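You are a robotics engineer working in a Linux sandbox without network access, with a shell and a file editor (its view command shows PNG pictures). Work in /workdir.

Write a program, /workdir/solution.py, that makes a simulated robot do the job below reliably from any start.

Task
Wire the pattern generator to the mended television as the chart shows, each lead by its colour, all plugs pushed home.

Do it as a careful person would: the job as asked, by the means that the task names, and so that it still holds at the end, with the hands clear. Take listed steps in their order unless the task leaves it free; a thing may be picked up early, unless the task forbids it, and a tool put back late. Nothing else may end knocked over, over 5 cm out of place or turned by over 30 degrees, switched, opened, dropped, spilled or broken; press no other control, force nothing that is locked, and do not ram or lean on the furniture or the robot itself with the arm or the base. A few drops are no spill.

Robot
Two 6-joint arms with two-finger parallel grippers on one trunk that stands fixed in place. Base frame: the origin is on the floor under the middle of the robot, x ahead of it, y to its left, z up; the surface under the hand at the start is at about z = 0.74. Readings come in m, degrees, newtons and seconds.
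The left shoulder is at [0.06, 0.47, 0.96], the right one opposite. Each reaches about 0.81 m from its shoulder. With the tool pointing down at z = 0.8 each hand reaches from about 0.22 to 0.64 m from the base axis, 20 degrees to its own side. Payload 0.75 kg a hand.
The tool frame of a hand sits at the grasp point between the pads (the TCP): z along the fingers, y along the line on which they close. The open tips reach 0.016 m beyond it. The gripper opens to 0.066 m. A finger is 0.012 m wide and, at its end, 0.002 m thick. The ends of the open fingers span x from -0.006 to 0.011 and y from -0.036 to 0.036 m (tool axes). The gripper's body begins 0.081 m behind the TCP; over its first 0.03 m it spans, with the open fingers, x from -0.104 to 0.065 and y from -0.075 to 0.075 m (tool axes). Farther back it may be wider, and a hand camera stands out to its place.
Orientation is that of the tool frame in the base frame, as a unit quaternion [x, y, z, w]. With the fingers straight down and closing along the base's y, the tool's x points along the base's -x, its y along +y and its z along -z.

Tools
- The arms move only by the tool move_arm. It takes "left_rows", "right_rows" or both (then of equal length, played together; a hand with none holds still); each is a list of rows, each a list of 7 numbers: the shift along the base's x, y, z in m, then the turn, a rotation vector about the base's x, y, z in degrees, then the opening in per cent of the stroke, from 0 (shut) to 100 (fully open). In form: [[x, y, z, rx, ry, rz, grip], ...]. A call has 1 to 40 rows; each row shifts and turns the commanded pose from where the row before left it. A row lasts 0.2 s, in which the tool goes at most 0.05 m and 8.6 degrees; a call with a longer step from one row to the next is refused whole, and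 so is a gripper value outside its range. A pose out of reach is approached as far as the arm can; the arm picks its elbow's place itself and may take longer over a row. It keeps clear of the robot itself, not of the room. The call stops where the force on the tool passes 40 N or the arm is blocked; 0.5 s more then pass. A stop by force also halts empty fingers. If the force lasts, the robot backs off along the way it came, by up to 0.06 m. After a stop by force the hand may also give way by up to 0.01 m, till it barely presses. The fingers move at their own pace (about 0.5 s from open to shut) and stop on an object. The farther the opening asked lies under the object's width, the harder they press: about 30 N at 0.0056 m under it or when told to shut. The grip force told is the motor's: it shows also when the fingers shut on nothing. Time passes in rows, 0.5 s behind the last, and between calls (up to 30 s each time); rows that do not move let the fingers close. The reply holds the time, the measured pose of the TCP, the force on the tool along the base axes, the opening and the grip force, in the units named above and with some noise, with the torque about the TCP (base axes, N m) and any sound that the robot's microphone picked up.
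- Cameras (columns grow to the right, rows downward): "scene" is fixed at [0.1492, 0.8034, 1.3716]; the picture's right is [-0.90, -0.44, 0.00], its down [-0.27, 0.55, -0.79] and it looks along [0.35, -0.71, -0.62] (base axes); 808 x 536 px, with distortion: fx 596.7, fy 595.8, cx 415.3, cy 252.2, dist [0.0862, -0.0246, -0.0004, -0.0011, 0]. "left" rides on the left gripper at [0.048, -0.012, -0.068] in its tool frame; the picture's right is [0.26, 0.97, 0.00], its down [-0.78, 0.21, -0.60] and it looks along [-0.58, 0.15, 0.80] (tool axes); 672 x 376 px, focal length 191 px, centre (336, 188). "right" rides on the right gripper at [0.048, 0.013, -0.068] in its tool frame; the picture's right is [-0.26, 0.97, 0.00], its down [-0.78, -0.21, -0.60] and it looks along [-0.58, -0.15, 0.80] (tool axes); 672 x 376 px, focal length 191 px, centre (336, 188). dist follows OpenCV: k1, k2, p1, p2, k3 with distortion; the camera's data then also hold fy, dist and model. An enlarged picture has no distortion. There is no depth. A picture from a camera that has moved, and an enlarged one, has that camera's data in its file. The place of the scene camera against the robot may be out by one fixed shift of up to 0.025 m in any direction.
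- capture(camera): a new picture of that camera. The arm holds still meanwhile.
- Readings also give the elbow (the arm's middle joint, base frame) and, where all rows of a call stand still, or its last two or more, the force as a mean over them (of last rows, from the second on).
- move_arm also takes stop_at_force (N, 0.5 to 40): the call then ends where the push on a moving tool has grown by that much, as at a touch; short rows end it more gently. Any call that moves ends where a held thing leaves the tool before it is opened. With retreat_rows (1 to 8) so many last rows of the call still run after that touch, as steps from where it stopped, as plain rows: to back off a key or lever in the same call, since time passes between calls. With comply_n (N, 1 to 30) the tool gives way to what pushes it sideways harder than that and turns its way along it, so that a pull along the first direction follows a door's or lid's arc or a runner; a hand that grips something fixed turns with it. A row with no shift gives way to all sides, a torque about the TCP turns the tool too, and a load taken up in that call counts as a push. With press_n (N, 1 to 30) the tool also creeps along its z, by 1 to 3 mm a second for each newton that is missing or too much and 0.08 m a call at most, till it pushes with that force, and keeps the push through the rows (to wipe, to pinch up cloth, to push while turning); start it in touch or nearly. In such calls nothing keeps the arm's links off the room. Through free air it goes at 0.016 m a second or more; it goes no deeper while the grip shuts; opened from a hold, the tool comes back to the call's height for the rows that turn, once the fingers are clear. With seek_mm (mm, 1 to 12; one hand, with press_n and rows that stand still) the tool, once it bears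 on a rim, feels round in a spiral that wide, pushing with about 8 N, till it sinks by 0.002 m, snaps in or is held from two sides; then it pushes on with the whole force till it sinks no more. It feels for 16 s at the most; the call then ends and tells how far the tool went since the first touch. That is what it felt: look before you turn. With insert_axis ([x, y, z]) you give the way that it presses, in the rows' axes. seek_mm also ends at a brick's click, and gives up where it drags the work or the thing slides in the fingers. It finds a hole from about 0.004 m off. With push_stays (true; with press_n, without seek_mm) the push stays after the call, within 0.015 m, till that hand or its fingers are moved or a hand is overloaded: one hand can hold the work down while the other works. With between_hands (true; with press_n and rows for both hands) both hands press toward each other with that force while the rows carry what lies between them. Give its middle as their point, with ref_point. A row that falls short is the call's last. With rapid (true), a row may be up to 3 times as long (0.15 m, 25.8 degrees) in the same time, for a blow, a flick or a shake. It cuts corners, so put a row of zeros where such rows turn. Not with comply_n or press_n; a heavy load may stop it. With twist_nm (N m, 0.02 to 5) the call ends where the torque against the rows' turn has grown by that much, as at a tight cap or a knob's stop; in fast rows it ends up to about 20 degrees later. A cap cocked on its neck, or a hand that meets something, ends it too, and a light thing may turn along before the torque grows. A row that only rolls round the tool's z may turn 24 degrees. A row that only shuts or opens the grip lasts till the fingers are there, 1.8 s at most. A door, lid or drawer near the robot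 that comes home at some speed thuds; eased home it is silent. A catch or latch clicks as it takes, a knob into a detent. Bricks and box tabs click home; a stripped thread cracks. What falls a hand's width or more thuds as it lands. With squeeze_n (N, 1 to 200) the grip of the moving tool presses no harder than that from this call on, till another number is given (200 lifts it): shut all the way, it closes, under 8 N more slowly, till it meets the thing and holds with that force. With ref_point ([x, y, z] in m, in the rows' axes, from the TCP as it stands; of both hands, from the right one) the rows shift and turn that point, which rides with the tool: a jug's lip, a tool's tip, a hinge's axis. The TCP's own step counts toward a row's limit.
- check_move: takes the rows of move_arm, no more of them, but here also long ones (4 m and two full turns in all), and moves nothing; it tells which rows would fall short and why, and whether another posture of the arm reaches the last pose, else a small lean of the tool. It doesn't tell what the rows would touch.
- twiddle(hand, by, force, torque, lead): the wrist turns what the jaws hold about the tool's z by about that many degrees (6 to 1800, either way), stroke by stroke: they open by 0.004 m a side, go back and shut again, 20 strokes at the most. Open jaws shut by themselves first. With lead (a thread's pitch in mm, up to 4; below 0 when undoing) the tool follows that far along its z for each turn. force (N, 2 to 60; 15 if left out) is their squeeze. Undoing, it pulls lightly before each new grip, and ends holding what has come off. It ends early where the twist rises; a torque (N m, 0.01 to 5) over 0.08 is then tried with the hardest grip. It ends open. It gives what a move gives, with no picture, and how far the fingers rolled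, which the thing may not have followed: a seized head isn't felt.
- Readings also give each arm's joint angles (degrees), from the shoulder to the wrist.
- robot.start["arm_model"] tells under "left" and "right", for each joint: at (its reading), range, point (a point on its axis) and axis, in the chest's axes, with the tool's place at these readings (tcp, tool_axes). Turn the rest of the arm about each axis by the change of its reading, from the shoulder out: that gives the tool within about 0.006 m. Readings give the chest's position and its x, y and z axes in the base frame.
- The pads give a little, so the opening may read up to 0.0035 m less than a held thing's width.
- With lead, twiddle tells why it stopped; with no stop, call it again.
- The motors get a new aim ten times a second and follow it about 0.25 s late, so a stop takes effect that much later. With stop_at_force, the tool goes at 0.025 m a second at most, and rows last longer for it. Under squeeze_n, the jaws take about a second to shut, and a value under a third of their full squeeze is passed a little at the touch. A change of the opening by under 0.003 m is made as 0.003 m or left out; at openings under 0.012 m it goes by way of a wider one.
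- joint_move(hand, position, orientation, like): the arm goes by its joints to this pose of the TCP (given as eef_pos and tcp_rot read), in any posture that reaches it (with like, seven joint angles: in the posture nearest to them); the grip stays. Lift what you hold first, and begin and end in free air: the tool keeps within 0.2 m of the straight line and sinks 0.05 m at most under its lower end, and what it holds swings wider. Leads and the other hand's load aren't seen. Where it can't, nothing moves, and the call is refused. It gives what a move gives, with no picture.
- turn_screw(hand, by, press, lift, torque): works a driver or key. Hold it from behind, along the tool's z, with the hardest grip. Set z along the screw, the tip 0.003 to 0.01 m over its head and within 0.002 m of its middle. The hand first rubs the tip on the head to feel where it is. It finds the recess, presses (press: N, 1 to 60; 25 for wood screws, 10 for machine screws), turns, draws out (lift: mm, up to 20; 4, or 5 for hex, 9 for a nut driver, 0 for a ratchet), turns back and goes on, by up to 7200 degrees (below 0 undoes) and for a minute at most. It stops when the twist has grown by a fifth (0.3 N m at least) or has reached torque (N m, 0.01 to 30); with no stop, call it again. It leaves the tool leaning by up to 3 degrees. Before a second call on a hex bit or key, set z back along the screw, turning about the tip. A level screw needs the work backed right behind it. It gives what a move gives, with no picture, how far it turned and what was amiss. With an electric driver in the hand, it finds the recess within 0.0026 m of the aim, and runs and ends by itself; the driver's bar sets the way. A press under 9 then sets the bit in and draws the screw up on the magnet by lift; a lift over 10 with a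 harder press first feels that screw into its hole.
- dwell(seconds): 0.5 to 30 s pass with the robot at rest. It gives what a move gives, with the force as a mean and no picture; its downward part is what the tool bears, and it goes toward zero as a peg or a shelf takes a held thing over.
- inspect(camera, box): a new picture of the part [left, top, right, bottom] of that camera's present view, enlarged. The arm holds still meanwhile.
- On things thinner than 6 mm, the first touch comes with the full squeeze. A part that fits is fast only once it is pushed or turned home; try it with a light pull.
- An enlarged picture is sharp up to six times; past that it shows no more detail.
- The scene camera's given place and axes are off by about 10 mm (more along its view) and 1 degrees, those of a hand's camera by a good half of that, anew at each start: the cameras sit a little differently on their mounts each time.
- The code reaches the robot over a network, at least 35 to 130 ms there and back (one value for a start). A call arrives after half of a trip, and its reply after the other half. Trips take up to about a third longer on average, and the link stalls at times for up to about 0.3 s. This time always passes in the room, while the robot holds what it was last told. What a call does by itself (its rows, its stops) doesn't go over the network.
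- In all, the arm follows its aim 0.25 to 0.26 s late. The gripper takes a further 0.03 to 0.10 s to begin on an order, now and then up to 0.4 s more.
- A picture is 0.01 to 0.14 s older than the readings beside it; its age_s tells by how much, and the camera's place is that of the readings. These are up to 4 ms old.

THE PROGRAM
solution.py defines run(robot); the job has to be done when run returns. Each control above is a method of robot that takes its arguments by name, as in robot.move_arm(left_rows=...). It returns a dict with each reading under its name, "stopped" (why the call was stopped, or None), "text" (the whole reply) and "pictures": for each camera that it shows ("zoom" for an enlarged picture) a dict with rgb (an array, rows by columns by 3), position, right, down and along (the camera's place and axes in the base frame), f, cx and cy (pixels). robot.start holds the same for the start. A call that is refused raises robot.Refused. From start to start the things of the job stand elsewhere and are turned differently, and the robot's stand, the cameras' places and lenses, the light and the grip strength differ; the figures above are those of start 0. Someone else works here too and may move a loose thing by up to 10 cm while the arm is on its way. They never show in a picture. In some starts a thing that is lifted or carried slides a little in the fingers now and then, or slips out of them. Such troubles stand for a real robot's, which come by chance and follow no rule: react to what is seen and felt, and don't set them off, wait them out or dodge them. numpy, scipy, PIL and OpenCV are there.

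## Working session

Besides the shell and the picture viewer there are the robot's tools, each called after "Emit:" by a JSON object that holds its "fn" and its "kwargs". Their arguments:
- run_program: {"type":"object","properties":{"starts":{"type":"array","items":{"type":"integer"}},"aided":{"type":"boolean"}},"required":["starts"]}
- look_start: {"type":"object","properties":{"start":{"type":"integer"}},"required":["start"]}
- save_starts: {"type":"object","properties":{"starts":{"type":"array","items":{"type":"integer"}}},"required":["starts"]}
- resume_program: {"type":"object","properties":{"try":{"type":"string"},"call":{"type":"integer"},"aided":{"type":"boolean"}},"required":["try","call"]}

Start 0 reads:
t: 0.0
left_eef_pos: [0.3528, 0.2239, 1.0267]
left_tcp_rot: [0.001, 1.0, 0.005, -0.005]
left_ft_force: [-0.9, 0.5, 0.2]
left_ft_torque: [-0.05, -0.03, 0.06]
left_grip_width: 0.066
left_finger_force: 0.1
left_joint angles: [40.1, 5.2, 0.0, 89.9, -0.1, 85.7, 39.9]
left_elbow: [0.126, 0.4138, 1.2529]
right_eef_pos: [0.3395, -0.0959, 1.0376]
right_tcp_rot: [-0.003, 1.0, -0.006, -0.004]
right_ft_force: [-0.9, -1.3, -1.2]
right_ft_torque: [0.0, 0.01, 0.0]
right_grip_width: 0.066
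right_finger_force: 0.0
right_joint angles: [53.2, 22.8, 0.0, 62.7, 0.0, 95.4, 52.9]
right_elbow: [0.1619, -0.3329, 1.2139]
chest position: [-0.0, -0.0001, 0.96]
chest axes: [[1.0, 0.0, 0.0], [0.0, 1.0, 0.0], [0.0, 0.0, 1.0]]
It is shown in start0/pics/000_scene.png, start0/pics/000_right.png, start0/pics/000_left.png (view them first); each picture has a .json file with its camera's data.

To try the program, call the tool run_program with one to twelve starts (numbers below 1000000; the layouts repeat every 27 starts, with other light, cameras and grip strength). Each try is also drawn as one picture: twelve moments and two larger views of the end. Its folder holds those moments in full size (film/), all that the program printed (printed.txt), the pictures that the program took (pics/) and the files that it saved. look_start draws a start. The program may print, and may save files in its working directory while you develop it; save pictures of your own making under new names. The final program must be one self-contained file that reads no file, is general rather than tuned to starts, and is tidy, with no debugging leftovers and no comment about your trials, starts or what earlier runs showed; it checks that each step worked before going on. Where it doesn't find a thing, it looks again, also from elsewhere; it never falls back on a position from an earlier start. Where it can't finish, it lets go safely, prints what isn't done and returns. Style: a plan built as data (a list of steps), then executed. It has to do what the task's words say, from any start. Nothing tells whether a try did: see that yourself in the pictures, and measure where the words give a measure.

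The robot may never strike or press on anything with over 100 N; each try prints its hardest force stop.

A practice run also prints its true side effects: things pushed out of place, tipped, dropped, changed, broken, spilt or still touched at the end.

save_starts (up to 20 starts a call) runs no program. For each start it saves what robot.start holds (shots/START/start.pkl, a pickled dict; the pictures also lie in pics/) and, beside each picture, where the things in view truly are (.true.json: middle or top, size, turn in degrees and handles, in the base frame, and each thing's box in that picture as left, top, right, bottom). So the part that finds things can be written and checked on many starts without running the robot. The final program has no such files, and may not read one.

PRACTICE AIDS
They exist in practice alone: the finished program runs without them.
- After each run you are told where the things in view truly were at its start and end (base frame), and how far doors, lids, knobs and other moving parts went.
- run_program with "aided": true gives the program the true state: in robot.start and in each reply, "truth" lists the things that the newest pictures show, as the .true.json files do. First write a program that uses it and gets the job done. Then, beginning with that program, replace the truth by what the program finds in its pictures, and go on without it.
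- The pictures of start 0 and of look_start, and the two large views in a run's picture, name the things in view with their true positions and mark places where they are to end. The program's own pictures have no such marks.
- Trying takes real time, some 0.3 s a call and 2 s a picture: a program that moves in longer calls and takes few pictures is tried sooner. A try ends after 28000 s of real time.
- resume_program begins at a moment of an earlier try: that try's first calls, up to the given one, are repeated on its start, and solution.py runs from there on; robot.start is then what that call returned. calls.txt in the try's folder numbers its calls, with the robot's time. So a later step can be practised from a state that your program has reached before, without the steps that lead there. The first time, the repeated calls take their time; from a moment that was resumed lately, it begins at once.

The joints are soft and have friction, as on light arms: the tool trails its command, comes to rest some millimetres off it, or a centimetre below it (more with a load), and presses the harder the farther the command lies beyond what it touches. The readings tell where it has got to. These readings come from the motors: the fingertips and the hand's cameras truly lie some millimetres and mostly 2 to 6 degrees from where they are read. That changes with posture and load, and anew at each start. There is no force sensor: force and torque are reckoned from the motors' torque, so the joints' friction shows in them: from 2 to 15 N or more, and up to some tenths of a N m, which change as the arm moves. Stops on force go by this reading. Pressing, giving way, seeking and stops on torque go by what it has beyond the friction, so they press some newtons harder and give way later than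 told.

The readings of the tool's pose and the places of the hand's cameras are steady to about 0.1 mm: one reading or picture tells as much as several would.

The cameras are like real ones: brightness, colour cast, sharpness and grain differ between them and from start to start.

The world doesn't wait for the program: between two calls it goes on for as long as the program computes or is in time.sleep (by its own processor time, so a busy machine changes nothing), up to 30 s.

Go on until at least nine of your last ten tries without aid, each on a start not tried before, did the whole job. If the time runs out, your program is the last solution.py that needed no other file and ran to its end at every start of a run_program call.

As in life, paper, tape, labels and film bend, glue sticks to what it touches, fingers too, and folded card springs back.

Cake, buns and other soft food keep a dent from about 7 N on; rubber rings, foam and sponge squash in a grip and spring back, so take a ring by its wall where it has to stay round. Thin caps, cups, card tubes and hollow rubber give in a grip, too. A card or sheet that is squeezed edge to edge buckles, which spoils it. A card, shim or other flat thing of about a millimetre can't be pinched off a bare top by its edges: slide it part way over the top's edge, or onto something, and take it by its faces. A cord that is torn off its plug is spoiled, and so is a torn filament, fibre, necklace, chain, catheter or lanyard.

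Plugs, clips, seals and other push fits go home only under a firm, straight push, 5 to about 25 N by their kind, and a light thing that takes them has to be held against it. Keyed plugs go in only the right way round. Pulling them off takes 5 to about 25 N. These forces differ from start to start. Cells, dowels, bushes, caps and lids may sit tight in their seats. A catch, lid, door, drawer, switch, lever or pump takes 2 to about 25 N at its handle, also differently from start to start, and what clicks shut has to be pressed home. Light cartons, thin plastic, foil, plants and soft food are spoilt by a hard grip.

```bash
cd /workdir; ls -laR . | head -50; cat start0/pics/*.json
```

```text
.:
total 16
drwxr-xr-x  4 agent agent 4096 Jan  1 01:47 .
drwxr-xr-x 22 root  root  4096 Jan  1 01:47 ..
drwxr-xr-x  2 agent agent 4096 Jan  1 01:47 pics
drwxr-xr-x  3 agent agent 4096 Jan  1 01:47 start0

./pics:
total 8
drwxr-xr-x 2 agent agent 4096 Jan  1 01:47 .
drwxr-xr-x 4 agent agent 4096 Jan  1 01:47 ..

./start0:
total 12
drwxr-xr-x 3 agent agent 4096 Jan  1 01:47 .
drwxr-xr-x 4 agent agent 4096 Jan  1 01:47 ..
drwxr-xr-x 2 agent agent 4096 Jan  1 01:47 pics

./start0/pics:
total 1176
drwxr-xr-x 2 agent agent   4096 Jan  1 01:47 .
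drwxr-xr-x 3 agent agent   4096 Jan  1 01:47 ..
-rw-r--r-- 1 agent agent    195 Jan  1  1970 000_left.json
-rw-r--r-- 1 agent agent 352151 Jan  1  1970 000_left.png
-rw-r--r-- 1 agent agent    199 Jan  1  1970 000_right.json
-rw-r--r-- 1 agent agent 331262 Jan  1  1970 000_right.png
-rw-r--r-- 1 agent agent    279 Jan  1  1970 000_scene.json
-rw-r--r-- 1 agent agent 499160 Jan  1  1970 000_scene.png
{"position": [0.3067, 0.2114, 1.0945], "right": [-0.255, 0.9669, 0.0116], "down": [0.7824, 0.1992, 0.59], "along": [0.5681, 0.1596, -0.8073], "f": 190.6, "cx": 336.0, "cy": 188.0, "age_s": 0.024}{"position": [0.2925, -0.0835, 1.1061], "right": [0.2498, 0.9681, -0.0157], "down": [0.7827, -0.1924, 0.5919], "along": [0.57, -0.1601, -0.8058], "f": 190.6, "cx": 336.0, "cy": 188.0, "age_s": 0.031}{"position": [0.1492, 0.8034, 1.3716], "right": [-0.8975, -0.4411, 0.0], "down": [-0.2715, 0.5524, -0.7881], "along": [0.3476, -0.7073, -0.6156], "f": 596.7, "cx": 415.3, "cy": 252.2, "fy": 595.8, "dist": [0.0862, -0.0246, -0.0004, -0.0011, 0], "model": "radial", "age_s": 0.108}
```

View /workdir/start0/pics/000_scene.png

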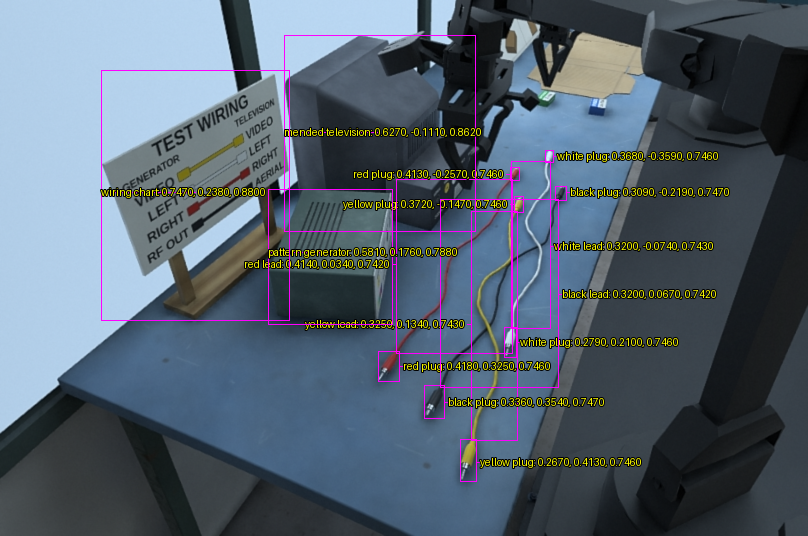

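View /workdir/start0/pics/000_right.png

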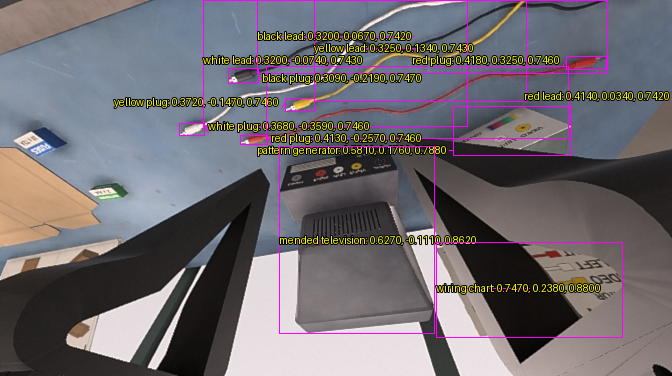

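View /workdir/start0/pics/000_left.png

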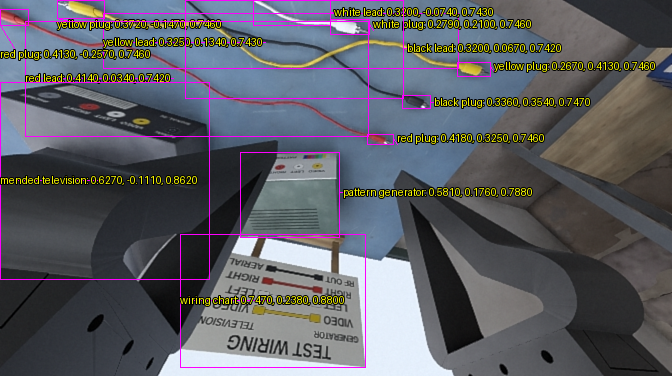

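Emit:
{"fn": "save_starts", "kwargs": {"starts": [0,1,2,3,4,5,6,7,8,9,10,11,12,13]}}

```text
shots/0: start.pkl, pics/000_scene.true.json, pics/000_right.true.json, pics/000_left.true.json
shots/1: start.pkl, pics/000_scene.true.json, pics/000_right.true.json, pics/000_left.true.json
shots/2: start.pkl, pics/000_scene.true.json, pics/000_right.true.json, pics/000_left.true.json
shots/3: start.pkl, pics/000_scene.true.json, pics/000_right.true.json, pics/000_left.true.json
shots/4: start.pkl, pics/000_scene.true.json, pics/000_right.true.json, pics/000_left.true.json
shots/5: start.pkl, pics/000_scene.true.json, pics/000_right.true.json, pics/000_left.true.json
shots/6: start.pkl, pics/000_scene.true.json, pics/000_right.true.json, pics/000_left.true.json
shots/7: start.pkl, pics/000_scene.true.json, pics/000_right.true.json, pics/000_left.true.json
shots/8: start.pkl, pics/000_scene.true.json, pics/000_right.true.json, pics/000_left.true.json
shots/9: start.pkl, pics/000_scene.true.json, pics/000_right.true.json, pics/000_left.true.json
shots/10: start.pkl, pics/000_scene.true.json, pics/000_right.true.json, pics/000_left.true.json
shots/11: start.pkl, pics/000_scene.true.json, pics/000_right.true.json, pics/000_left.true.json
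shots/12: start.pkl, pics/000_scene.true.json, pics/000_right.true.json, pics/000_left.true.json
shots/13: start.pkl, pics/000_scene.true.json, pics/000_right.true.json, pics/000_left.true.json
```

```bash
cd /workdir; ls -R shots | head -40; nproc; free -g; python3 -c "import cv2,scipy,numpy,sys;print(cv2.__version__,scipy.__version__,numpy.__version__,sys.version)"; pip list 2>/dev/null
```

```text
shots:
0
1
10
11
12
13
2
3
4
5
6
7
8
9

shots/0:
pics
start.pkl

shots/0/pics:
000_left.json
000_left.png
000_left.true.json
000_right.json
000_right.png
000_right.true.json
000_scene.json
000_scene.png
000_scene.true.json

shots/1:
pics
start.pkl

shots/1/pics:
000_left.json
000_left.png
000_left.true.json
000_right.json
2
               total        used        free      shared  buff/cache   available
Mem:               3           0           3           0           0           3
Swap:              0           0           0
4.12.0 1.16.1 2.3.5 3.13.15 (main, Aug  5 2026, 12:25:43) [GCC 15.3.0]
```

```bash
cd /workdir; cat shots/0/pics/000_scene.true.json; echo; python3 -c "
import pickle
s=pickle.load(open('shots/0/start.pkl','rb'))
for k,v in s.items():
    if k=='pictures':
        for c,p in v.items(): print(c,{a:(b.shape if hasattr(b,'shape') and a=='rgb' else b) for a,b in p.items()})
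    else: print(k,v)
"
python3 -c "
from PIL import Image
for g in range(0,12,4):
    W=Image.new('RGB',(1616,1072))
    for i in range(4):
        W.paste(Image.open(f'shots/{g+i}/pics/000_scene.png'),((i%2)*808,(i//2)*536))
    W.save(f'/tmp/sc{g}.png')
"
```

```text
{"time_s": 0.0, "things": [{"name": "yellow lead", "centre": [0.325, 0.134, 0.743], "corners": [[0.27, 0.388, 0.746], [0.37, -0.121, 0.746], [0.37, -0.121, 0.746], [0.27, 0.388, 0.746]], "top_z": 0.746, "box": [471, 211, 517, 440]}, {"name": "yellow plug", "centre": [0.267, 0.413, 0.746], "size": [0.012, 0.012, 0.056], "yaw": 5.0, "tilt": 90, "foot_top_z": [0.74, 0.753], "box": [460, 439, 476, 481]}, {"name": "yellow plug", "centre": [0.372, -0.147, 0.746], "size": [0.012, 0.012, 0.056], "yaw": 5.0, "tilt": 90, "foot_top_z": [0.74, 0.753], "box": [514, 196, 523, 212]}, {"name": "white lead", "centre": [0.32, -0.074, 0.743], "corners": [[0.282, 0.185, 0.746], [0.365, -0.333, 0.746], [0.365, -0.333, 0.746], [0.282, 0.185, 0.746]], "top_z": 0.746, "box": [511, 161, 550, 328]}, {"name": "white plug", "centre": [0.279, 0.21, 0.746], "size": [0.012, 0.012, 0.056], "yaw": -172.0, "tilt": 90, "foot_top_z": [0.74, 0.753], "box": [504, 327, 516, 357]}, {"name": "white plug", "centre": [0.368, -0.359, 0.746], "size": [0.012, 0.012, 0.056], "yaw": 7.0, "tilt": 90, "foot_top_z": [0.739, 0.753], "box": [545, 150, 553, 162]}, {"name": "red lead", "centre": [0.414, 0.034, 0.742], "corners": [[0.417, 0.299, 0.746], [0.413, -0.231, 0.746], [0.413, -0.231, 0.746], [0.417, 0.299, 0.746]], "top_z": 0.746, "box": [396, 179, 512, 353]}, {"name": "red plug", "centre": [0.418, 0.325, 0.746], "size": [0.012, 0.012, 0.056], "yaw": -179.0, "tilt": 90, "foot_top_z": [0.74, 0.752], "box": [378, 351, 399, 381]}, {"name": "red plug", "centre":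 [0.413, -0.257, 0.746], "size": [0.012, 0.012, 0.056], "yaw": -179.0, "tilt": 90, "foot_top_z": [0.74, 0.752], "box": [510, 167, 519, 180]}, {"name": "black lead", "centre": [0.32, 0.067, 0.742], "corners": [[0.309, -0.195, 0.747], [0.309, -0.195, 0.747], [0.336, 0.33, 0.747], [0.336, 0.33, 0.747]], "top_z": 0.747, "box": [440, 199, 558, 387]}, {"name": "black plug", "centre": [0.336, 0.354, 0.747], "size": [0.014, 0.014, 0.052], "yaw": -2.0, "tilt": 90, "foot_top_z": [0.74, 0.754], "box": [424, 385, 444, 418]}, {"name": "black plug", "centre": [0.309, -0.219, 0.747], "size": [0.014, 0.014, 0.052], "yaw": 0.0, "tilt": 90, "foot_top_z": [0.74, 0.754], "box": [555, 186, 566, 200]}, {"name": "pattern generator", "centre": [0.581, 0.176, 0.788], "size": [0.22, 0.152, 0.095], "yaw": -70.0, "tilt": 0, "foot_top_z": [0.74, 0.835], "box": [268, 189, 392, 324]}, {"name": "mended television", "centre": [0.627, -0.111, 0.862], "size": [0.264, 0.272, 0.244], "yaw": -91.0, "tilt": 0, "foot_top_z": [0.74, 0.984], "box": [284, 35, 475, 231]}, {"name": "wiring chart", "centre": [0.747, 0.238, 0.88], "size": [0.32, 0.06, 0.28], "yaw": -92.0, "tilt": 0, "foot_top_z": [0.74, 1.02], "box": [101, 70, 289, 320]}]}
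stopped None
text t: 0.0
left_eef_pos: [0.3528, 0.2239, 1.0267]
left_tcp_rot: [0.001, 1.0, 0.005, -0.005]
left_ft_force: [-0.9, 0.5, 0.2]
left_ft_torque: [-0.05, -0.03, 0.06]
left_grip_width: 0.066
left_finger_force: 0.1
left_joint angles: [40.1, 5.2, 0.0, 89.9, -0.1, 85.7, 39.9]
left_elbow: [0.126, 0.4138, 1.2529]
right_eef_pos: [0.3395, -0.0959, 1.0376]
right_tcp_rot: [-0.003, 1.0, -0.006, -0.004]
right_ft_force: [-0.9, -1.3, -1.2]
right_ft_torque: [0.0, 0.01, 0.0]
right_grip_width: 0.066
right_finger_force: 0.0
right_joint angles: [53.2, 22.8, 0.0, 62.7, 0.0, 95.4, 52.9]
right_elbow: [0.1619, -0.3329, 1.2139]
chest position: [-0.0, -0.0001, 0.96]
chest axes: [[1.0, 0.0, 0.0], [0.0, 1.0, 0.0], [0.0, 0.0, 1.0]]
t 0.0
left_eef_pos [0.3528, 0.2239, 1.0267]
left_tcp_rot [0.001, 1.0, 0.005, -0.005]
left_ft_force [-0.9, 0.5, 0.2]
left_ft_torque [-0.05, -0.03, 0.06]
left_grip_width 0.066
left_finger_force 0.1
left_joint angles [40.1, 5.2, 0.0, 89.9, -0.1, 85.7, 39.9]
left_elbow [0.126, 0.4138, 1.2529]
right_eef_pos [0.3395, -0.0959, 1.0376]
right_tcp_rot [-0.003, 1.0, -0.006, -0.004]
right_ft_force [-0.9, -1.3, -1.2]
right_ft_torque [0.0, 0.01, 0.0]
right_grip_width 0.066
right_finger_force 0.0
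right_joint angles [53.2, 22.8, 0.0, 62.7, 0.0, 95.4, 52.9]
right_elbow [0.1619, -0.3329, 1.2139]
chest position [-0.0, -0.0001, 0.96]
chest axes [[1.0, 0.0, 0.0], [0.0, 1.0, 0.0], [0.0, 0.0, 1.0]]
scene {'position': array([0.1492, 0.8034, 1.3716]), 'right': array([-0.8975, -0.4411,  0.    ]), 'down': array([-0.2715,  0.5524, -0.7881]), 'along': array([ 0.3476, -0.7073, -0.6156]), 'f': 596.7, 'cx': 415.3, 'cy': 252.2, 'fy': 595.8, 'dist': array([ 0.0862, -0.0246, -0.0004, -0.0011,  0.    ]), 'model': 'radial', 'age_s': 0.108, 'rgb': (536, 808, 3)}
right {'position': array([ 0.2925, -0.0835,  1.1061]), 'right': array([ 0.2498,  0.9681, -0.0157]), 'down': array([ 0.7827, -0.1924,  0.5919]), 'along': array([ 0.57  , -0.1601, -0.8058]), 'f': 190.6, 'cx': 336.0, 'cy': 188.0, 'age_s': 0.031, 'rgb': (376, 672, 3)}
left {'position': array([0.3067, 0.2114, 1.0945]), 'right': array([-0.255 ,  0.9669,  0.0116]), 'down': array([0.7824, 0.1992, 0.59  ]), 'along': array([ 0.5681,  0.1596, -0.8073]), 'f': 190.6, 'cx': 336.0, 'cy': 188.0, 'age_s': 0.024, 'rgb': (376, 672, 3)}
arm_model {'left': {'at': [40.08, 5.21, 0.0, 89.9, -0.05, 85.73, 39.89], 'range': [[-175.0, 175.0], [-104.0, 70.0], [0.0, 0.0], [2.0, 178.0], [-175.0, 175.0], [-105.0, 126.0], [-175.0, 175.0]], 'point': [[0.06, 0.47, -0.048], [0.06, 0.47, 0.0], [0.06, 0.47, 0.0], [0.1262, 0.4143, 0.2933], [0.2787, 0.286, 0.2755], [0.3549, 0.2219, 0.2666], [0.3538, 0.2229, 0.1619]], 'axis': [[0.0, 0.0, -1.0], [0.6438, 0.7652, 0.0], [0.0, 0.0, 0.0], [0.6438, 0.7652, 0.0], [-0.7621, 0.6413, 0.0891], [0.6439, 0.7651, 0.0009], [0.0107, -0.0102, 0.9999]], 'slides': [False, False, False, False, False, False, False], 'tcp': [0.3528, 0.2239, 0.0669], 'tool_axes': [[-0.9999, 0.0026, 0.0099], [0.0027, 0.9999, 0.0101], [-0.0099, 0.0101, -0.9999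]]}, 'right': {'at': [53.25, 22.76, 0.0, 62.72, 0.0, 95.41, 52.92], 'range': [[-175.0, 175.0], [-104.0, 70.0], [0.0, 0.0], [2.0, 178.0], [-175.0, 175.0], [-105.0, 126.0], [-175.0, 175.0]], 'point': [[0.06, -0.47, -0.0481], [0.06, -0.47, 0.0], [0.06, -0.47, 0.0], [0.1623, -0.333, 0.2536], [0.2816, -0.1733, 0.2693], [0.3413, -0.0934, 0.2772], [0.3403, -0.0947, 0.1725]], 'axis': [[0.0, 0.0, 1.0], [-0.8012, 0.5984, 0.0], [0.0, 0.0, 0.0], [-0.8012, 0.5984, 0.0], [0.5965, 0.7987, 0.0788], [-0.8012, 0.5984, 0.0], [-0.0093, -0.0125, -0.9999]], 'slides': [False, False, False, False, False, False, False], 'tcp': [0.3395, -0.0959, 0.0775], 'tool_axes': [[-1.0, -0.0049, 0.0086], [-0.005, 0.9999, -0.0125], [-0.0085, -0.0125, -0.9999]]}}
```

View /tmp/sc0.png

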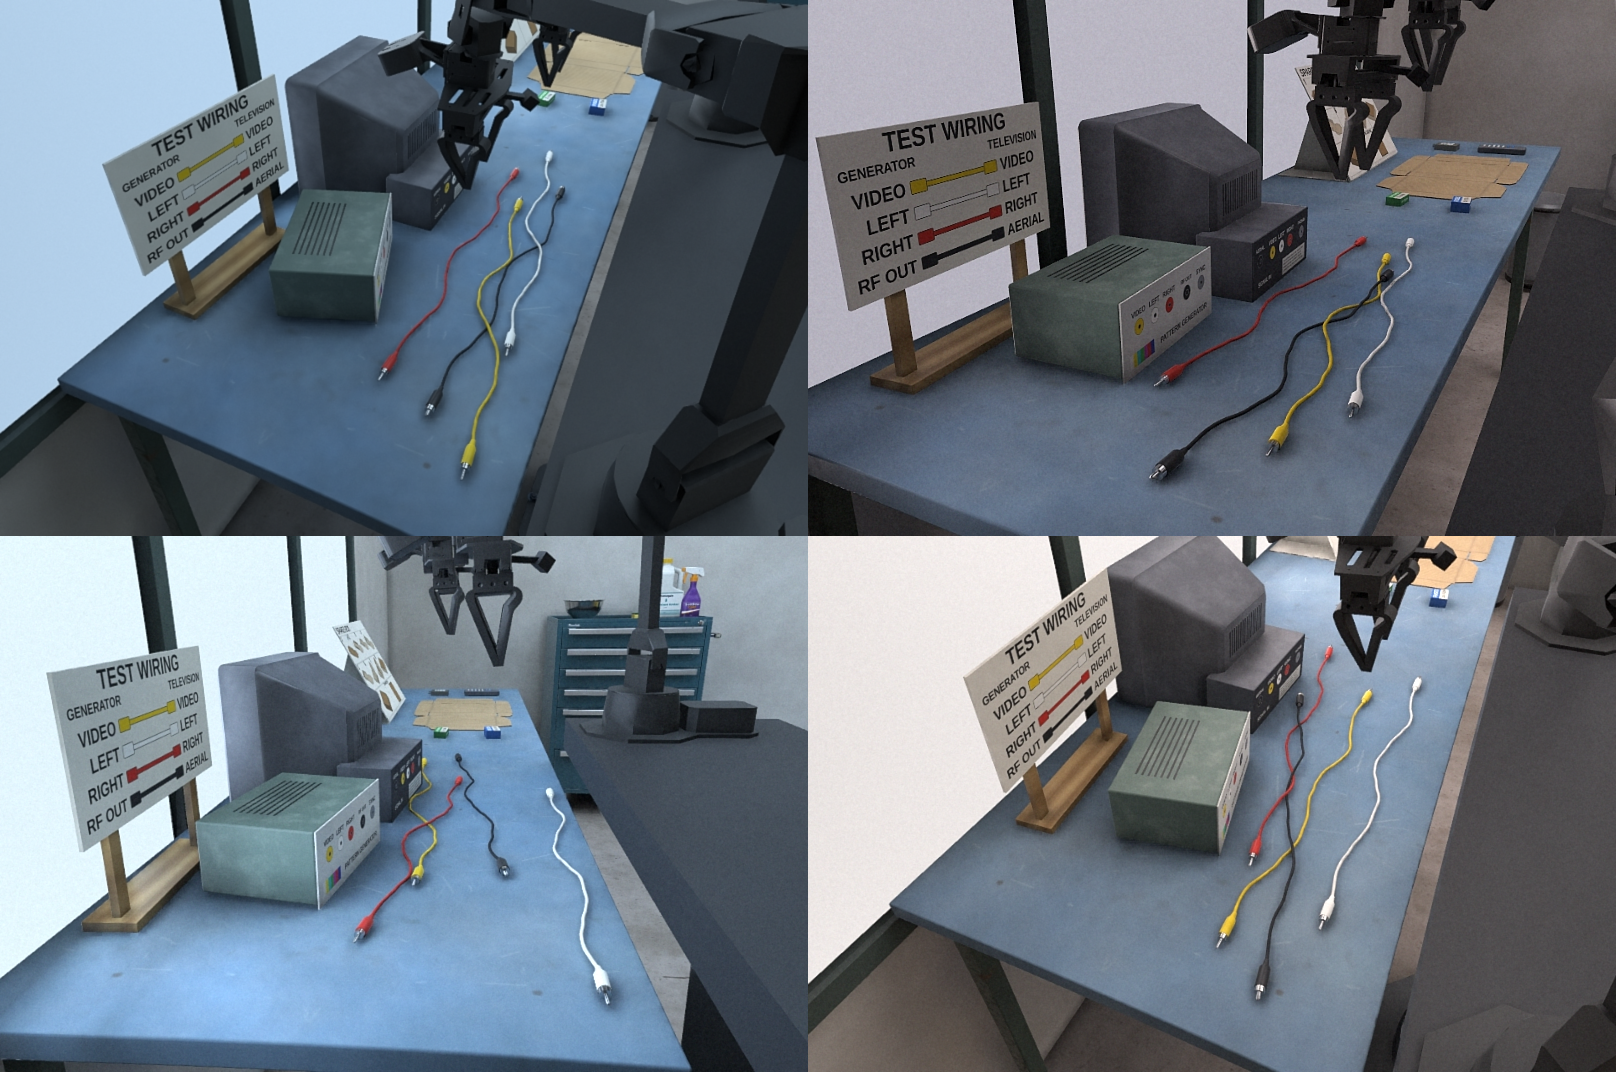

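View /tmp/sc4.png

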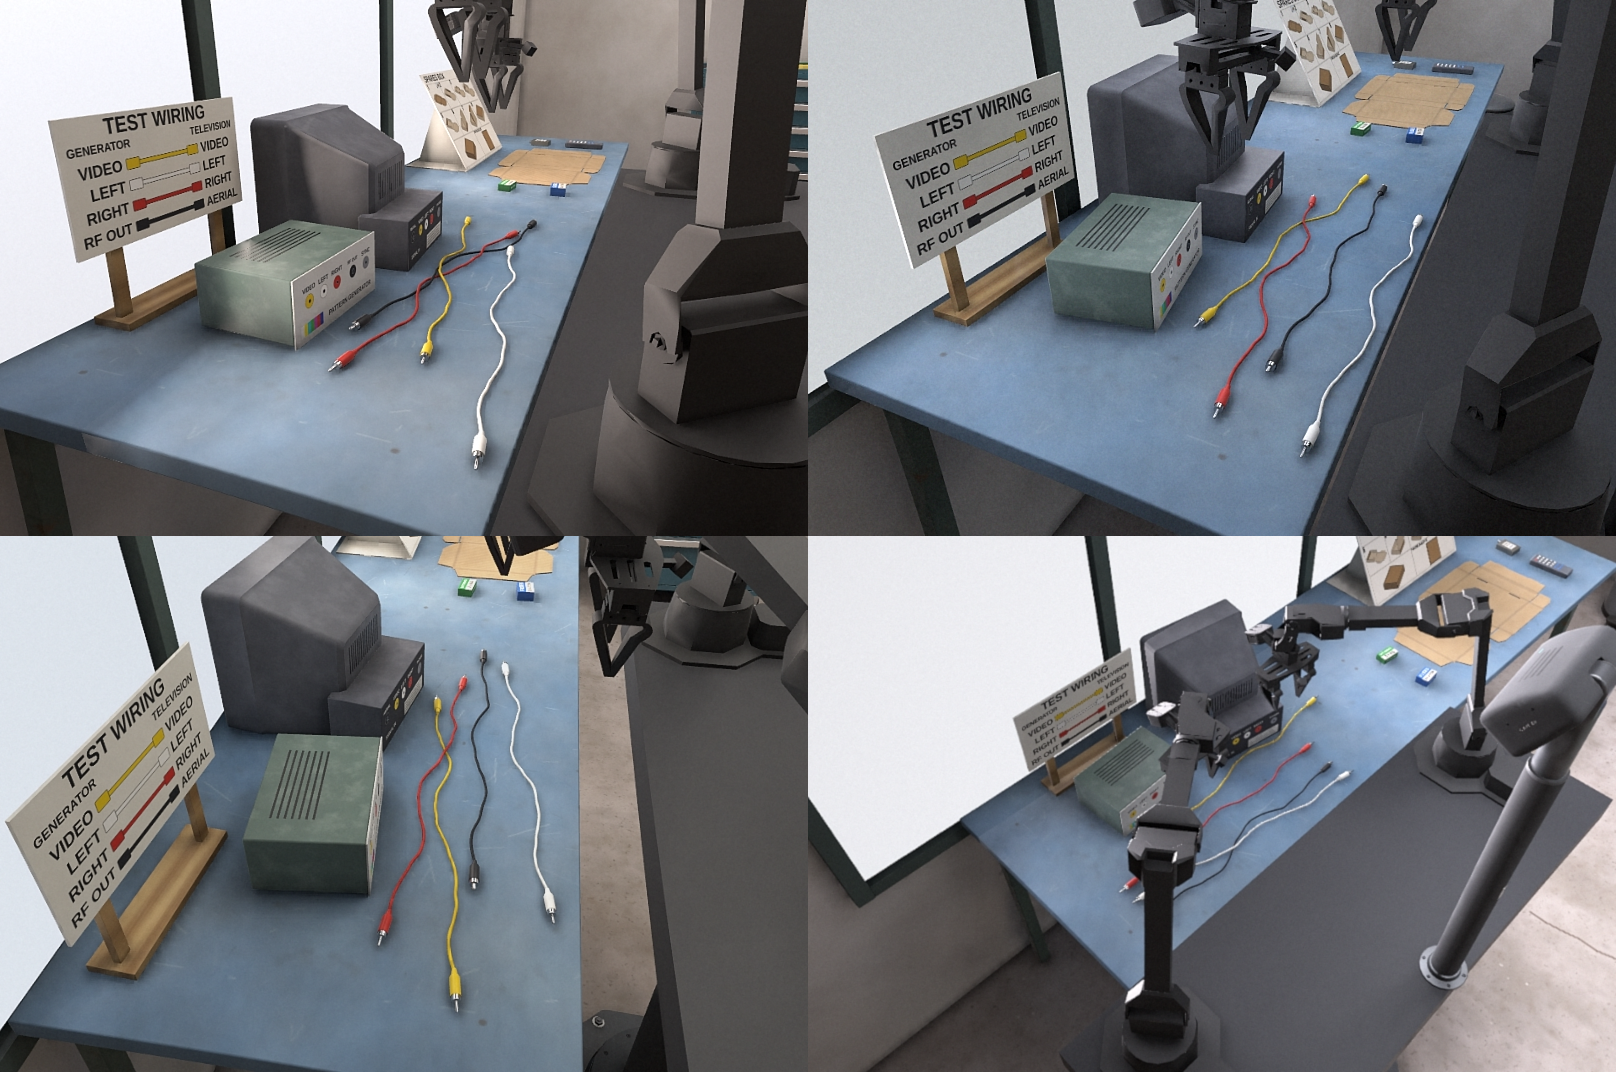

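Emit:
{"fn": "save_starts", "kwargs": {"starts": [14,15,16,17,18,19,20,21,22,23,24,25,26]}}

```text
shots/14: start.pkl, pics/000_scene.true.json, pics/000_right.true.json, pics/000_left.true.json
shots/15: start.pkl, pics/000_scene.true.json, pics/000_right.true.json, pics/000_left.true.json
shots/16: start.pkl, pics/000_scene.true.json, pics/000_right.true.json, pics/000_left.true.json
shots/17: start.pkl, pics/000_scene.true.json, pics/000_right.true.json, pics/000_left.true.json
shots/18: start.pkl, pics/000_scene.true.json, pics/000_right.true.json, pics/000_left.true.json
shots/19: start.pkl, pics/000_scene.true.json, pics/000_right.true.json, pics/000_left.true.json
shots/20: start.pkl, pics/000_scene.true.json, pics/000_right.true.json, pics/000_left.true.json
shots/21: start.pkl, pics/000_scene.true.json, pics/000_right.true.json, pics/000_left.true.json
shots/22: start.pkl, pics/000_scene.true.json, pics/000_right.true.json, pics/000_left.true.json
shots/23: start.pkl, pics/000_scene.true.json, pics/000_right.true.json, pics/000_left.true.json
shots/24: start.pkl, pics/000_scene.true.json, pics/000_right.true.json, pics/000_left.true.json
shots/25: start.pkl, pics/000_scene.true.json, pics/000_right.true.json, pics/000_left.true.json
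shots/26: start.pkl, pics/000_scene.true.json, pics/000_right.true.json, pics/000_left.true.json
```

```bash
cd /workdir; cat > tab.py <<'E'
import json,pickle,sys,numpy as np
for s in range(27):
    T={}
    for c in ['scene','left','right']:
        try: d=json.load(open(f'shots/{s}/pics/000_{c}.true.json'))
        except: continue
        for t in d['things']:
            T[(t['name'],tuple(t['centre']))]=t
    st=pickle.load(open(f'shots/{s}/start.pkl','rb'))
    o=f"{s:2d} "
    for n in ['pattern generator','mended television']:
        for k,t in T.items():
            if k[0]==n: o+=f"{n[0]}{t['centre'][:2]},{t['yaw']:.0f},{t['foot_top_z'][0]} "
    o+=f" cam {np.round(st['pictures']['scene']['position'],2)} f{st['pictures']['left']['f']}\n    "
    for col in ['yellow','white','red','black']:
        o+=col[0]
        for k,t in sorted(T.items(),key=lambda kv:-kv[0][1][1]):
            if k[0]==col+' plug': o+=f"({t['centre'][0]:.2f},{t['centre'][1]:.2f},{(t['yaw']+90)%180-90:.0f})"
        o+=' '
    print(o)
E
python3 tab.py
```

```text
 0 p[0.581, 0.176],-70,0.74 m[0.627, -0.111],-91,0.74  cam [0.15 0.8  1.37] f190.6
    y(0.27,0.41,5)(0.37,-0.15,5) w(0.28,0.21,8)(0.37,-0.36,7) r(0.42,0.33,1)(0.41,-0.26,1) b(0.34,0.35,-2)(0.31,-0.22,0) 
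 1 p[0.638, 0.08],-87,0.74 m[0.671, -0.196],-88,0.74  cam [0.11 0.78 1.15] f190.6
    y(0.36,0.22,5)(0.41,-0.35,9) w(0.31,0.12,8)(0.40,-0.45,6) r(0.52,0.16,-2)(0.48,-0.42,-3) b(0.43,0.30,-5)(0.39,-0.27,6) 
 2 p[0.6, -0.023],-100,0.74 m[0.615, -0.318],-98,0.74  cam [0.37 0.72 1.1 ] f190.6
    y(0.44,0.01,-5)(0.47,-0.56,6) w(0.25,0.23,-2)(0.23,-0.35,-4) r(0.48,0.15,-10)(0.40,-0.42,-7) b(0.33,-0.02,6)(0.40,-0.59,7) 
 3 p[0.553, 0.136],-78,0.74 m[0.65, -0.169],-94,0.74  cam [0.21 0.74 1.4 ] f190.6
    y(0.40,0.34,2)(0.37,-0.24,-4) w(0.29,0.27,0)(0.29,-0.32,-2) r(0.41,0.20,8)(0.48,-0.37,4) b(0.33,0.38,13)(0.48,-0.18,10) 
 4 p[0.574, 0.141],-92,0.74 m[0.614, -0.15],-86,0.74  cam [0.13 0.83 1.14] f190.6
    y(0.34,0.21,10)(0.46,-0.36,12) w(0.23,0.36,9)(0.33,-0.21,7) r(0.43,0.26,-8)(0.35,-0.31,-17) b(0.46,0.16,8)(0.33,-0.39,-6) 
 5 p[0.579, 0.189],-79,0.74 m[0.621, -0.097],-86,0.74  cam [0.12 0.85 1.27] f190.6
    y(0.44,0.23,-9)(0.36,-0.34,-4) w(0.23,0.38,-1)(0.23,-0.20,-3) r(0.34,0.37,8)(0.43,-0.20,13) b(0.32,0.27,-1)(0.32,-0.30,0) 
 6 p[0.609, 0.036],-83,0.74 m[0.684, -0.29],-99,0.74  cam [0.37 0.71 1.44] f190.6
    y(0.39,0.26,8)(0.50,-0.32,8) w(0.29,0.11,9)(0.39,-0.46,8) r(0.49,0.19,-2)(0.46,-0.40,-3) b(0.39,0.08,3)(0.43,-0.49,4) 
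 7 p[0.584, 0.084],-86,0.74 m[0.624, -0.232],-99,0.74  cam [-0.34  0.77  2.16] f190.6
    y(0.45,0.13,2)(0.48,-0.46,0) w(0.35,0.26,-5)(0.26,-0.31,-10) r(0.39,0.26,1)(0.38,-0.32,0) b(0.30,0.27,-4)(0.31,-0.30,0) 
 8 p[0.613, 0.122],-106,0.74  cam [0.02 0.8  1.17] f190.6
    y(0.45,0.15,-12)(0.51,-0.41,12) w(0.32,0.21,10)(0.43,-0.36,9) r(0.47,0.22,-1)(0.46,-0.35,6) b(0.42,0.37,-4)(0.36,-0.19,7) 
 9 p[0.603, 0.07],-82,0.74 m[0.671, -0.234],-99,0.74  cam [ 0.11 -0.71  1.24] f190.6
    y(0.43,0.28,-4)(0.40,-0.30,-6) w(0.29,0.35,3)(0.32,-0.23,1) r(0.49,0.28,-2)(0.45,-0.30,-3) b(0.35,0.26,0)(0.36,-0.32,1) 
10 p[0.558, 0.02],-89,0.74 m[0.617, -0.244],-92,0.74  cam [0.23 0.68 1.39] f190.6
    y(0.44,0.23,-9)(0.39,-0.33,18) w(0.38,0.28,-13)(0.26,-0.29,-15) r(0.45,0.11,-1)(0.38,-0.47,-6) b(0.46,0.01,11)(0.42,-0.56,7) 
11 p[0.559, 0.104],-87,0.74 m[0.558, -0.222],-101,0.74  cam [0.09 0.78 1.17] f190.6
    y(0.42,0.30,-3)(0.33,-0.27,-9) w(0.23,0.10,-1)(0.35,-0.47,11) r(0.40,0.13,-3)(0.40,-0.44,-5) b(0.27,0.32,-2)(0.26,-0.25,0) 
12 p[0.619, 0.093],-86,0.74  cam [0.22 0.79 1.15] f190.6
    y(0.50,0.14,-21)(0.47,-0.43,-6) w(0.36,0.24,-9)(0.28,-0.34,-3) r(0.48,0.26,-12)(0.34,-0.31,-13) b(0.32,0.32,-5)(0.28,-0.26,-1) 
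13 p[0.608, 0.096],-97,0.74 m[0.659, -0.192],-90,0.74  cam [0.11 0.34 1.67] f190.6
    y(0.40,0.27,0)(0.42,-0.30,-12) w(0.49,0.08,-10)(0.40,-0.49,-12) r(0.45,0.29,-4)(0.38,-0.28,-4) b(0.36,0.18,0)(0.37,-0.40,0) 
14 p[0.624, 0.117],-87,0.74 m[0.635, -0.189],-101,0.74  cam [-0.14  1.33  1.79] f190.6
    y(0.37,0.35,8)(0.30,-0.22,-6) w(0.32,0.25,1)(0.24,-0.32,-10) r(0.48,0.31,-7)(0.39,-0.26,-8) b(0.31,0.17,-1)(0.39,-0.40,5) 
15 p[0.601, 0.089],-89,0.74 m[0.643, -0.197],-86,0.74  cam [0.21 0.69 1.38] f190.6
    y(0.42,0.11,10)(0.53,-0.46,8) w(0.36,0.27,-6)(0.31,-0.30,-8) r(0.43,0.27,-1)(0.40,-0.32,-2) b(0.50,0.08,-3)(0.44,-0.49,-6) 
16 p[0.596, 0.095],-93,0.74 m[0.622, -0.203],-103,0.74  cam [-0.28 -0.51  1.3 ] f190.6
    y(0.38,0.26,2)(0.39,-0.31,2) w(0.27,0.23,-3)(0.24,-0.35,-5) r(0.36,0.37,-1)(0.38,-0.19,35) b(0.33,0.23,-3)(0.31,-0.35,-3) 
17 p[0.617, 0.097],-86,0.74 m[0.659, -0.203],-89,0.74  cam [0.25 0.79 1.1 ] f190.6
    y(0.47,0.06,-18)(0.44,-0.51,-2) w(0.31,0.30,-8)(0.23,-0.28,-10) r(0.47,0.19,-13)(0.45,-0.38,6) b(0.39,0.13,-2)(0.38,-0.45,-1) 
18 p[0.625, 0.154],-66,0.74  cam [ 0.33 -0.8   1.4 ] f190.6
    y(0.43,0.22,-7)(0.41,-0.36,-19) w(0.32,0.36,-3)(0.29,-0.22,-5) r(0.43,0.34,0)(0.49,-0.22,34) b(0.37,0.17,8)(0.46,-0.40,8) 
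19 p[0.597, 0.033],-102,0.74 m[0.608, -0.283],-107,0.74  cam [0.16 0.18 1.77] f190.6
    y(0.34,0.26,4)(0.39,-0.32,31) w(0.32,0.17,-7)(0.25,-0.40,-9) r(0.40,0.17,0)(0.41,-0.41,3) b(0.44,0.05,-13)(0.32,-0.51,-13) 
20 p[0.561, 0.128],-69,0.74 m[0.612, -0.187],-95,0.74  cam [-0.22  1.02  2.17] f190.6
    y(0.36,0.27,-5)(0.37,-0.31,-4) w(0.28,0.17,5)(0.30,-0.39,2) r(0.39,0.36,34)(0.41,-0.22,4) b(0.33,0.27,-4)(0.32,-0.29,9) 
21 p[0.613, 0.053],-94,0.74  cam [0.31 0.72 1.27] f190.6
    y(0.52,0.25,-11)(0.39,-0.32,-14) w(0.34,0.22,-2)(0.32,-0.36,-4) r(0.48,0.23,-13)(0.46,-0.34,1) b(0.36,0.10,1)(0.38,-0.48,1) 
22 p[0.61, 0.185],-76,0.74 m[0.596, -0.114],-100,0.74  cam [0.05 0.84 1.18] f190.6
    y(0.47,0.22,-8)(0.41,-0.36,-9) w(0.23,0.32,1)(0.25,-0.27,0) r(0.43,0.32,-1)(0.40,-0.26,6) b(0.32,0.44,-2)(0.31,-0.14,-2) 
23 p[0.612, 0.118],-95,0.74 m[0.622, -0.175],-100,0.74  cam [0.24 0.76 1.37] f190.6
    y(0.28,0.39,-1)(0.29,-0.19,-2) w(0.27,0.18,-1)(0.26,-0.40,-3) r(0.49,0.26,-5)(0.42,-0.32,-6) b(0.33,0.34,0)(0.33,-0.23,0) 
24 p[0.561, 0.123],-68,0.74 m[0.629, -0.211],-103,0.74  cam [ 0.11 -0.76  1.23] f190.6
    y(0.29,0.35,-1)(0.29,-0.23,-3) w(0.24,0.28,0)(0.24,-0.31,-2) r(0.46,0.39,-5)(0.39,-0.19,-6) b(0.35,0.36,-3)(0.34,-0.21,-2) 
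25 p[0.575, 0.01],-105,0.74 m[0.632, -0.28],-95,0.74  cam [0.18 0.19 1.76] f190.6
    y(0.35,0.17,-18)(0.34,-0.39,3) w(0.37,0.26,-6)(0.33,-0.31,19) r(0.41,0.29,7)(0.46,-0.29,6) b(0.39,0.05,1)(0.35,-0.52,-2) 
26 p[0.594, 0.167],-75,0.74 m[0.611, -0.147],-91,0.74  cam [-0.87  1.26  2.14] f190.6
    y(0.38,0.21,1)(0.36,-0.37,-4) w(0.26,0.30,0)(0.26,-0.28,-2) r(0.35,0.22,-1)(0.46,-0.34,16) b(0.31,0.38,6)(0.42,-0.18,34) 
```

```bash
cd /workdir; python3 -c "
from PIL import Image
L=[8,9,12,13,16,18,19,24,26]
W=Image.new('RGB',(606*3,402*3))
for i,s in enumerate(L):
    W.paste(Image.open(f'shots/{s}/pics/000_scene.png').resize((606,402)),((i%3)*606,(i//3)*402))
W.save(f'/tmp/a.png')
L=[1,2,3,4]
W=Image.new('RGB',(672*2,376*4))
for i,s in enumerate(L):
    W.paste(Image.open(f'shots/{s}/pics/000_left.png'),(0,i*376))
    W.paste(Image.open(f'shots/{s}/pics/000_right.png'),(672,i*376))
W.save(f'/tmp/b.png')
"
python3 -c "
import pickle,numpy as np
for s in range(27):
    st=pickle.load(open(f'/workdir/shots/{s}/start.pkl','rb'))
    print(s,st['left_eef_pos'],st['right_eef_pos'],st['chest position'],st['arm_model']['left']['point'][1],st['pictures']['left']['rgb'].shape,st['pictures']['scene']['rgb'].shape,st['pictures']['right']['f'], st['left_tcp_rot'])
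"
```

```text
0 [0.3528, 0.2239, 1.0267] [0.3395, -0.0959, 1.0376] [-0.0, -0.0001, 0.96] [0.06, 0.47, 0.0] (376, 672, 3) (536, 808, 3) 190.6 [0.001, 1.0, 0.005, -0.005]
1 [0.3426, 0.0824, 0.9922] [0.3218, -0.1449, 1.0549] [0.0001, 0.0001, 0.96] [0.06, 0.47, 0.0] (376, 672, 3) (536, 808, 3) 190.6 [0.003, 1.0, 0.007, -0.005]
2 [0.3492, 0.0431, 1.0302] [0.4191, -0.377, 1.0361] [-0.0, 0.0, 0.9599] [0.06, 0.47, 0.0] (376, 672, 3) (536, 808, 3) 190.6 [0.004, 1.0, 0.007, -0.005]
3 [0.3129, 0.1642, 1.0693] [0.3288, -0.127, 1.0375] [0.0001, -0.0, 0.9599] [0.06, 0.47, 0.0] (376, 672, 3) (536, 808, 3) 190.6 [0.001, 1.0, 0.005, -0.005]
4 [0.3115, 0.1671, 1.089] [0.3713, -0.1895, 1.0152] [0.0001, 0.0001, 0.9598] [0.06, 0.47, 0.0] (376, 672, 3) (536, 808, 3) 190.6 [0.002, 1.0, 0.006, -0.004]
5 [0.3802, 0.2695, 1.0349] [0.2787, -0.0744, 1.07] [0.0, -0.0001, 0.96] [0.06, 0.47, 0.0] (376, 672, 3) (536, 808, 3) 190.6 [0.001, 1.0, 0.004, -0.006]
6 [0.2852, 0.0471, 1.0754] [0.4048, -0.2784, 1.0349] [0.0001, 0.0001, 0.9599] [0.06, 0.47, 0.0] (376, 672, 3) (536, 808, 3) 190.6 [0.002, 1.0, 0.007, -0.003]
7 [0.3346, 0.1115, 1.0233] [0.3717, -0.1897, 1.0149] [-0.0002, -0.0001, 0.9599] [0.06, 0.47, 0.0] (376, 672, 3) (536, 808, 3) 190.6 [0.002, 1.0, 0.006, -0.005]
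8 [0.3247, 0.1379, 0.9933] [0.3102, -0.1687, 1.1032] [-0.0001, -0.0, 0.9601] [0.06, 0.47, 0.0] (376, 672, 3) (536, 808, 3) 190.6 [0.002, 1.0, 0.006, -0.005]
9 [0.2704, 0.1018, 1.0712] [0.3518, -0.2249, 1.0778] [0.0001, 0.0, 0.9598] [0.06, 0.47, 0.0] (376, 672, 3) (536, 808, 3) 190.6 [0.002, 1.0, 0.007, -0.004]
10 [0.344, 0.0769, 1.0192] [0.4559, -0.3862, 1.0226] [-0.0, 0.0001, 0.9602] [0.06, 0.47, 0.0] (376, 672, 3) (536, 808, 3) 190.6 [0.002, 1.0, 0.007, -0.004]
11 [0.2711, 0.1009, 1.0696] [0.2926, -0.1983, 1.1167] [-0.0001, -0.0, 0.9599] [0.06, 0.47, 0.0] (376, 672, 3) (536, 808, 3) 190.6 [0.002, 1.0, 0.008, -0.003]
12 [0.2773, 0.0802, 1.0502] [0.3019, -0.1839, 1.1124] [0.0001, 0.0001, 0.9602] [0.06, 0.47, 0.0] (376, 672, 3) (536, 808, 3) 190.6 [0.002, 1.0, 0.006, -0.004]
13 [0.3382, 0.0985, 0.9928] [0.3205, -0.1476, 1.045] [0.0002, -0.0001, 0.96] [0.06, 0.47, 0.0] (376, 672, 3) (536, 808, 3) 190.6 [0.002, 1.0, 0.006, -0.005]
14 [0.316, 0.159, 1.0921] [0.3094, -0.1699, 1.0782] [-0.0, -0.0001, 0.9598] [0.06, 0.47, 0.0] (376, 672, 3) (536, 808, 3) 190.6 [0.002, 1.0, 0.006, -0.003]
15 [0.2704, 0.1019, 1.0577] [0.3581, -0.2143, 1.0227] [-0.0, -0.0002, 0.96] [0.06, 0.47, 0.0] (376, 672, 3) (536, 808, 3) 190.6 [0.002, 1.0, 0.008, -0.003]
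16 [0.3312, 0.1232, 1.052] [0.3258, -0.1354, 1.0508] [-0.0001, -0.0001, 0.96] [0.06, 0.47, 0.0] (376, 672, 3) (536, 808, 3) 190.6 [0.002, 1.0, 0.007, -0.004]
17 [0.3417, 0.0872, 1.0226] [0.3785, -0.1742, 0.9931] [0.0, 0.0001, 0.9602] [0.06, 0.47, 0.0] (376, 672, 3) (536, 808, 3) 190.6 [0.003, 1.0, 0.007, -0.004]
18 [0.3321, 0.1194, 1.0257] [0.2726, -0.0948, 1.0583] [0.0, -0.0002, 0.96] [0.06, 0.47, 0.0] (376, 672, 3) (536, 808, 3) 190.6 [0.002, 1.0, 0.006, -0.004]
19 [0.3514, 0.0237, 0.9909] [0.347, -0.2323, 1.0338] [0.0001, -0.0001, 0.9602] [0.06, 0.47, 0.0] (376, 672, 3) (536, 808, 3) 190.6 [0.002, 1.0, 0.008, -0.005]
20 [0.3774, 0.1778, 0.9927] [0.3115, -0.1668, 1.0721] [-0.0001, -0.0004, 0.9601] [0.06, 0.47, 0.0] (376, 672, 3) (536, 808, 3) 190.6 [0.002, 1.0, 0.006, -0.005]
21 [0.3437, 0.0797, 1.0349] [0.3042, -0.18, 1.1125] [0.0, 0.0, 0.9599] [0.06, 0.47, 0.0] (376, 672, 3) (536, 808, 3) 190.6 [0.002, 1.0, 0.008, -0.005]
22 [0.3721, 0.1889, 1.0202] [0.3406, -0.09, 1.0288] [-0.0, -0.0, 0.96] [0.06, 0.47, 0.0] (376, 672, 3) (536, 808, 3) 190.6 [0.002, 1.0, 0.005, -0.005]
23 [0.3355, 0.1079, 0.9925] [0.3192, -0.1512, 1.0495] [0.0, 0.0001, 0.9601] [0.06, 0.47, 0.0] (376, 672, 3) (536, 808, 3) 190.6 [0.002, 1.0, 0.006, -0.005]
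24 [0.316, 0.1565, 1.091] [0.3241, -0.1406, 1.0198] [-0.0001, -0.0001, 0.96] [0.06, 0.47, 0.0] (376, 672, 3) (536, 808, 3) 190.6 [0.001, 1.0, 0.005, -0.004]
25 [0.3514, 0.0162, 0.9914] [0.3249, -0.2637, 1.1059] [0.0001, -0.0001, 0.9598] [0.06, 0.47, 0.0] (376, 672, 3) (536, 808, 3) 190.6 [0.002, 1.0, 0.008, -0.005]
26 [0.3265, 0.1344, 0.9935] [0.3322, -0.1186, 1.0284] [-0.0001, 0.0001, 0.9599] [0.06, 0.47, 0.0] (376, 672, 3) (536, 808, 3) 190.6 [0.001, 1.0, 0.006, -0.004]
```

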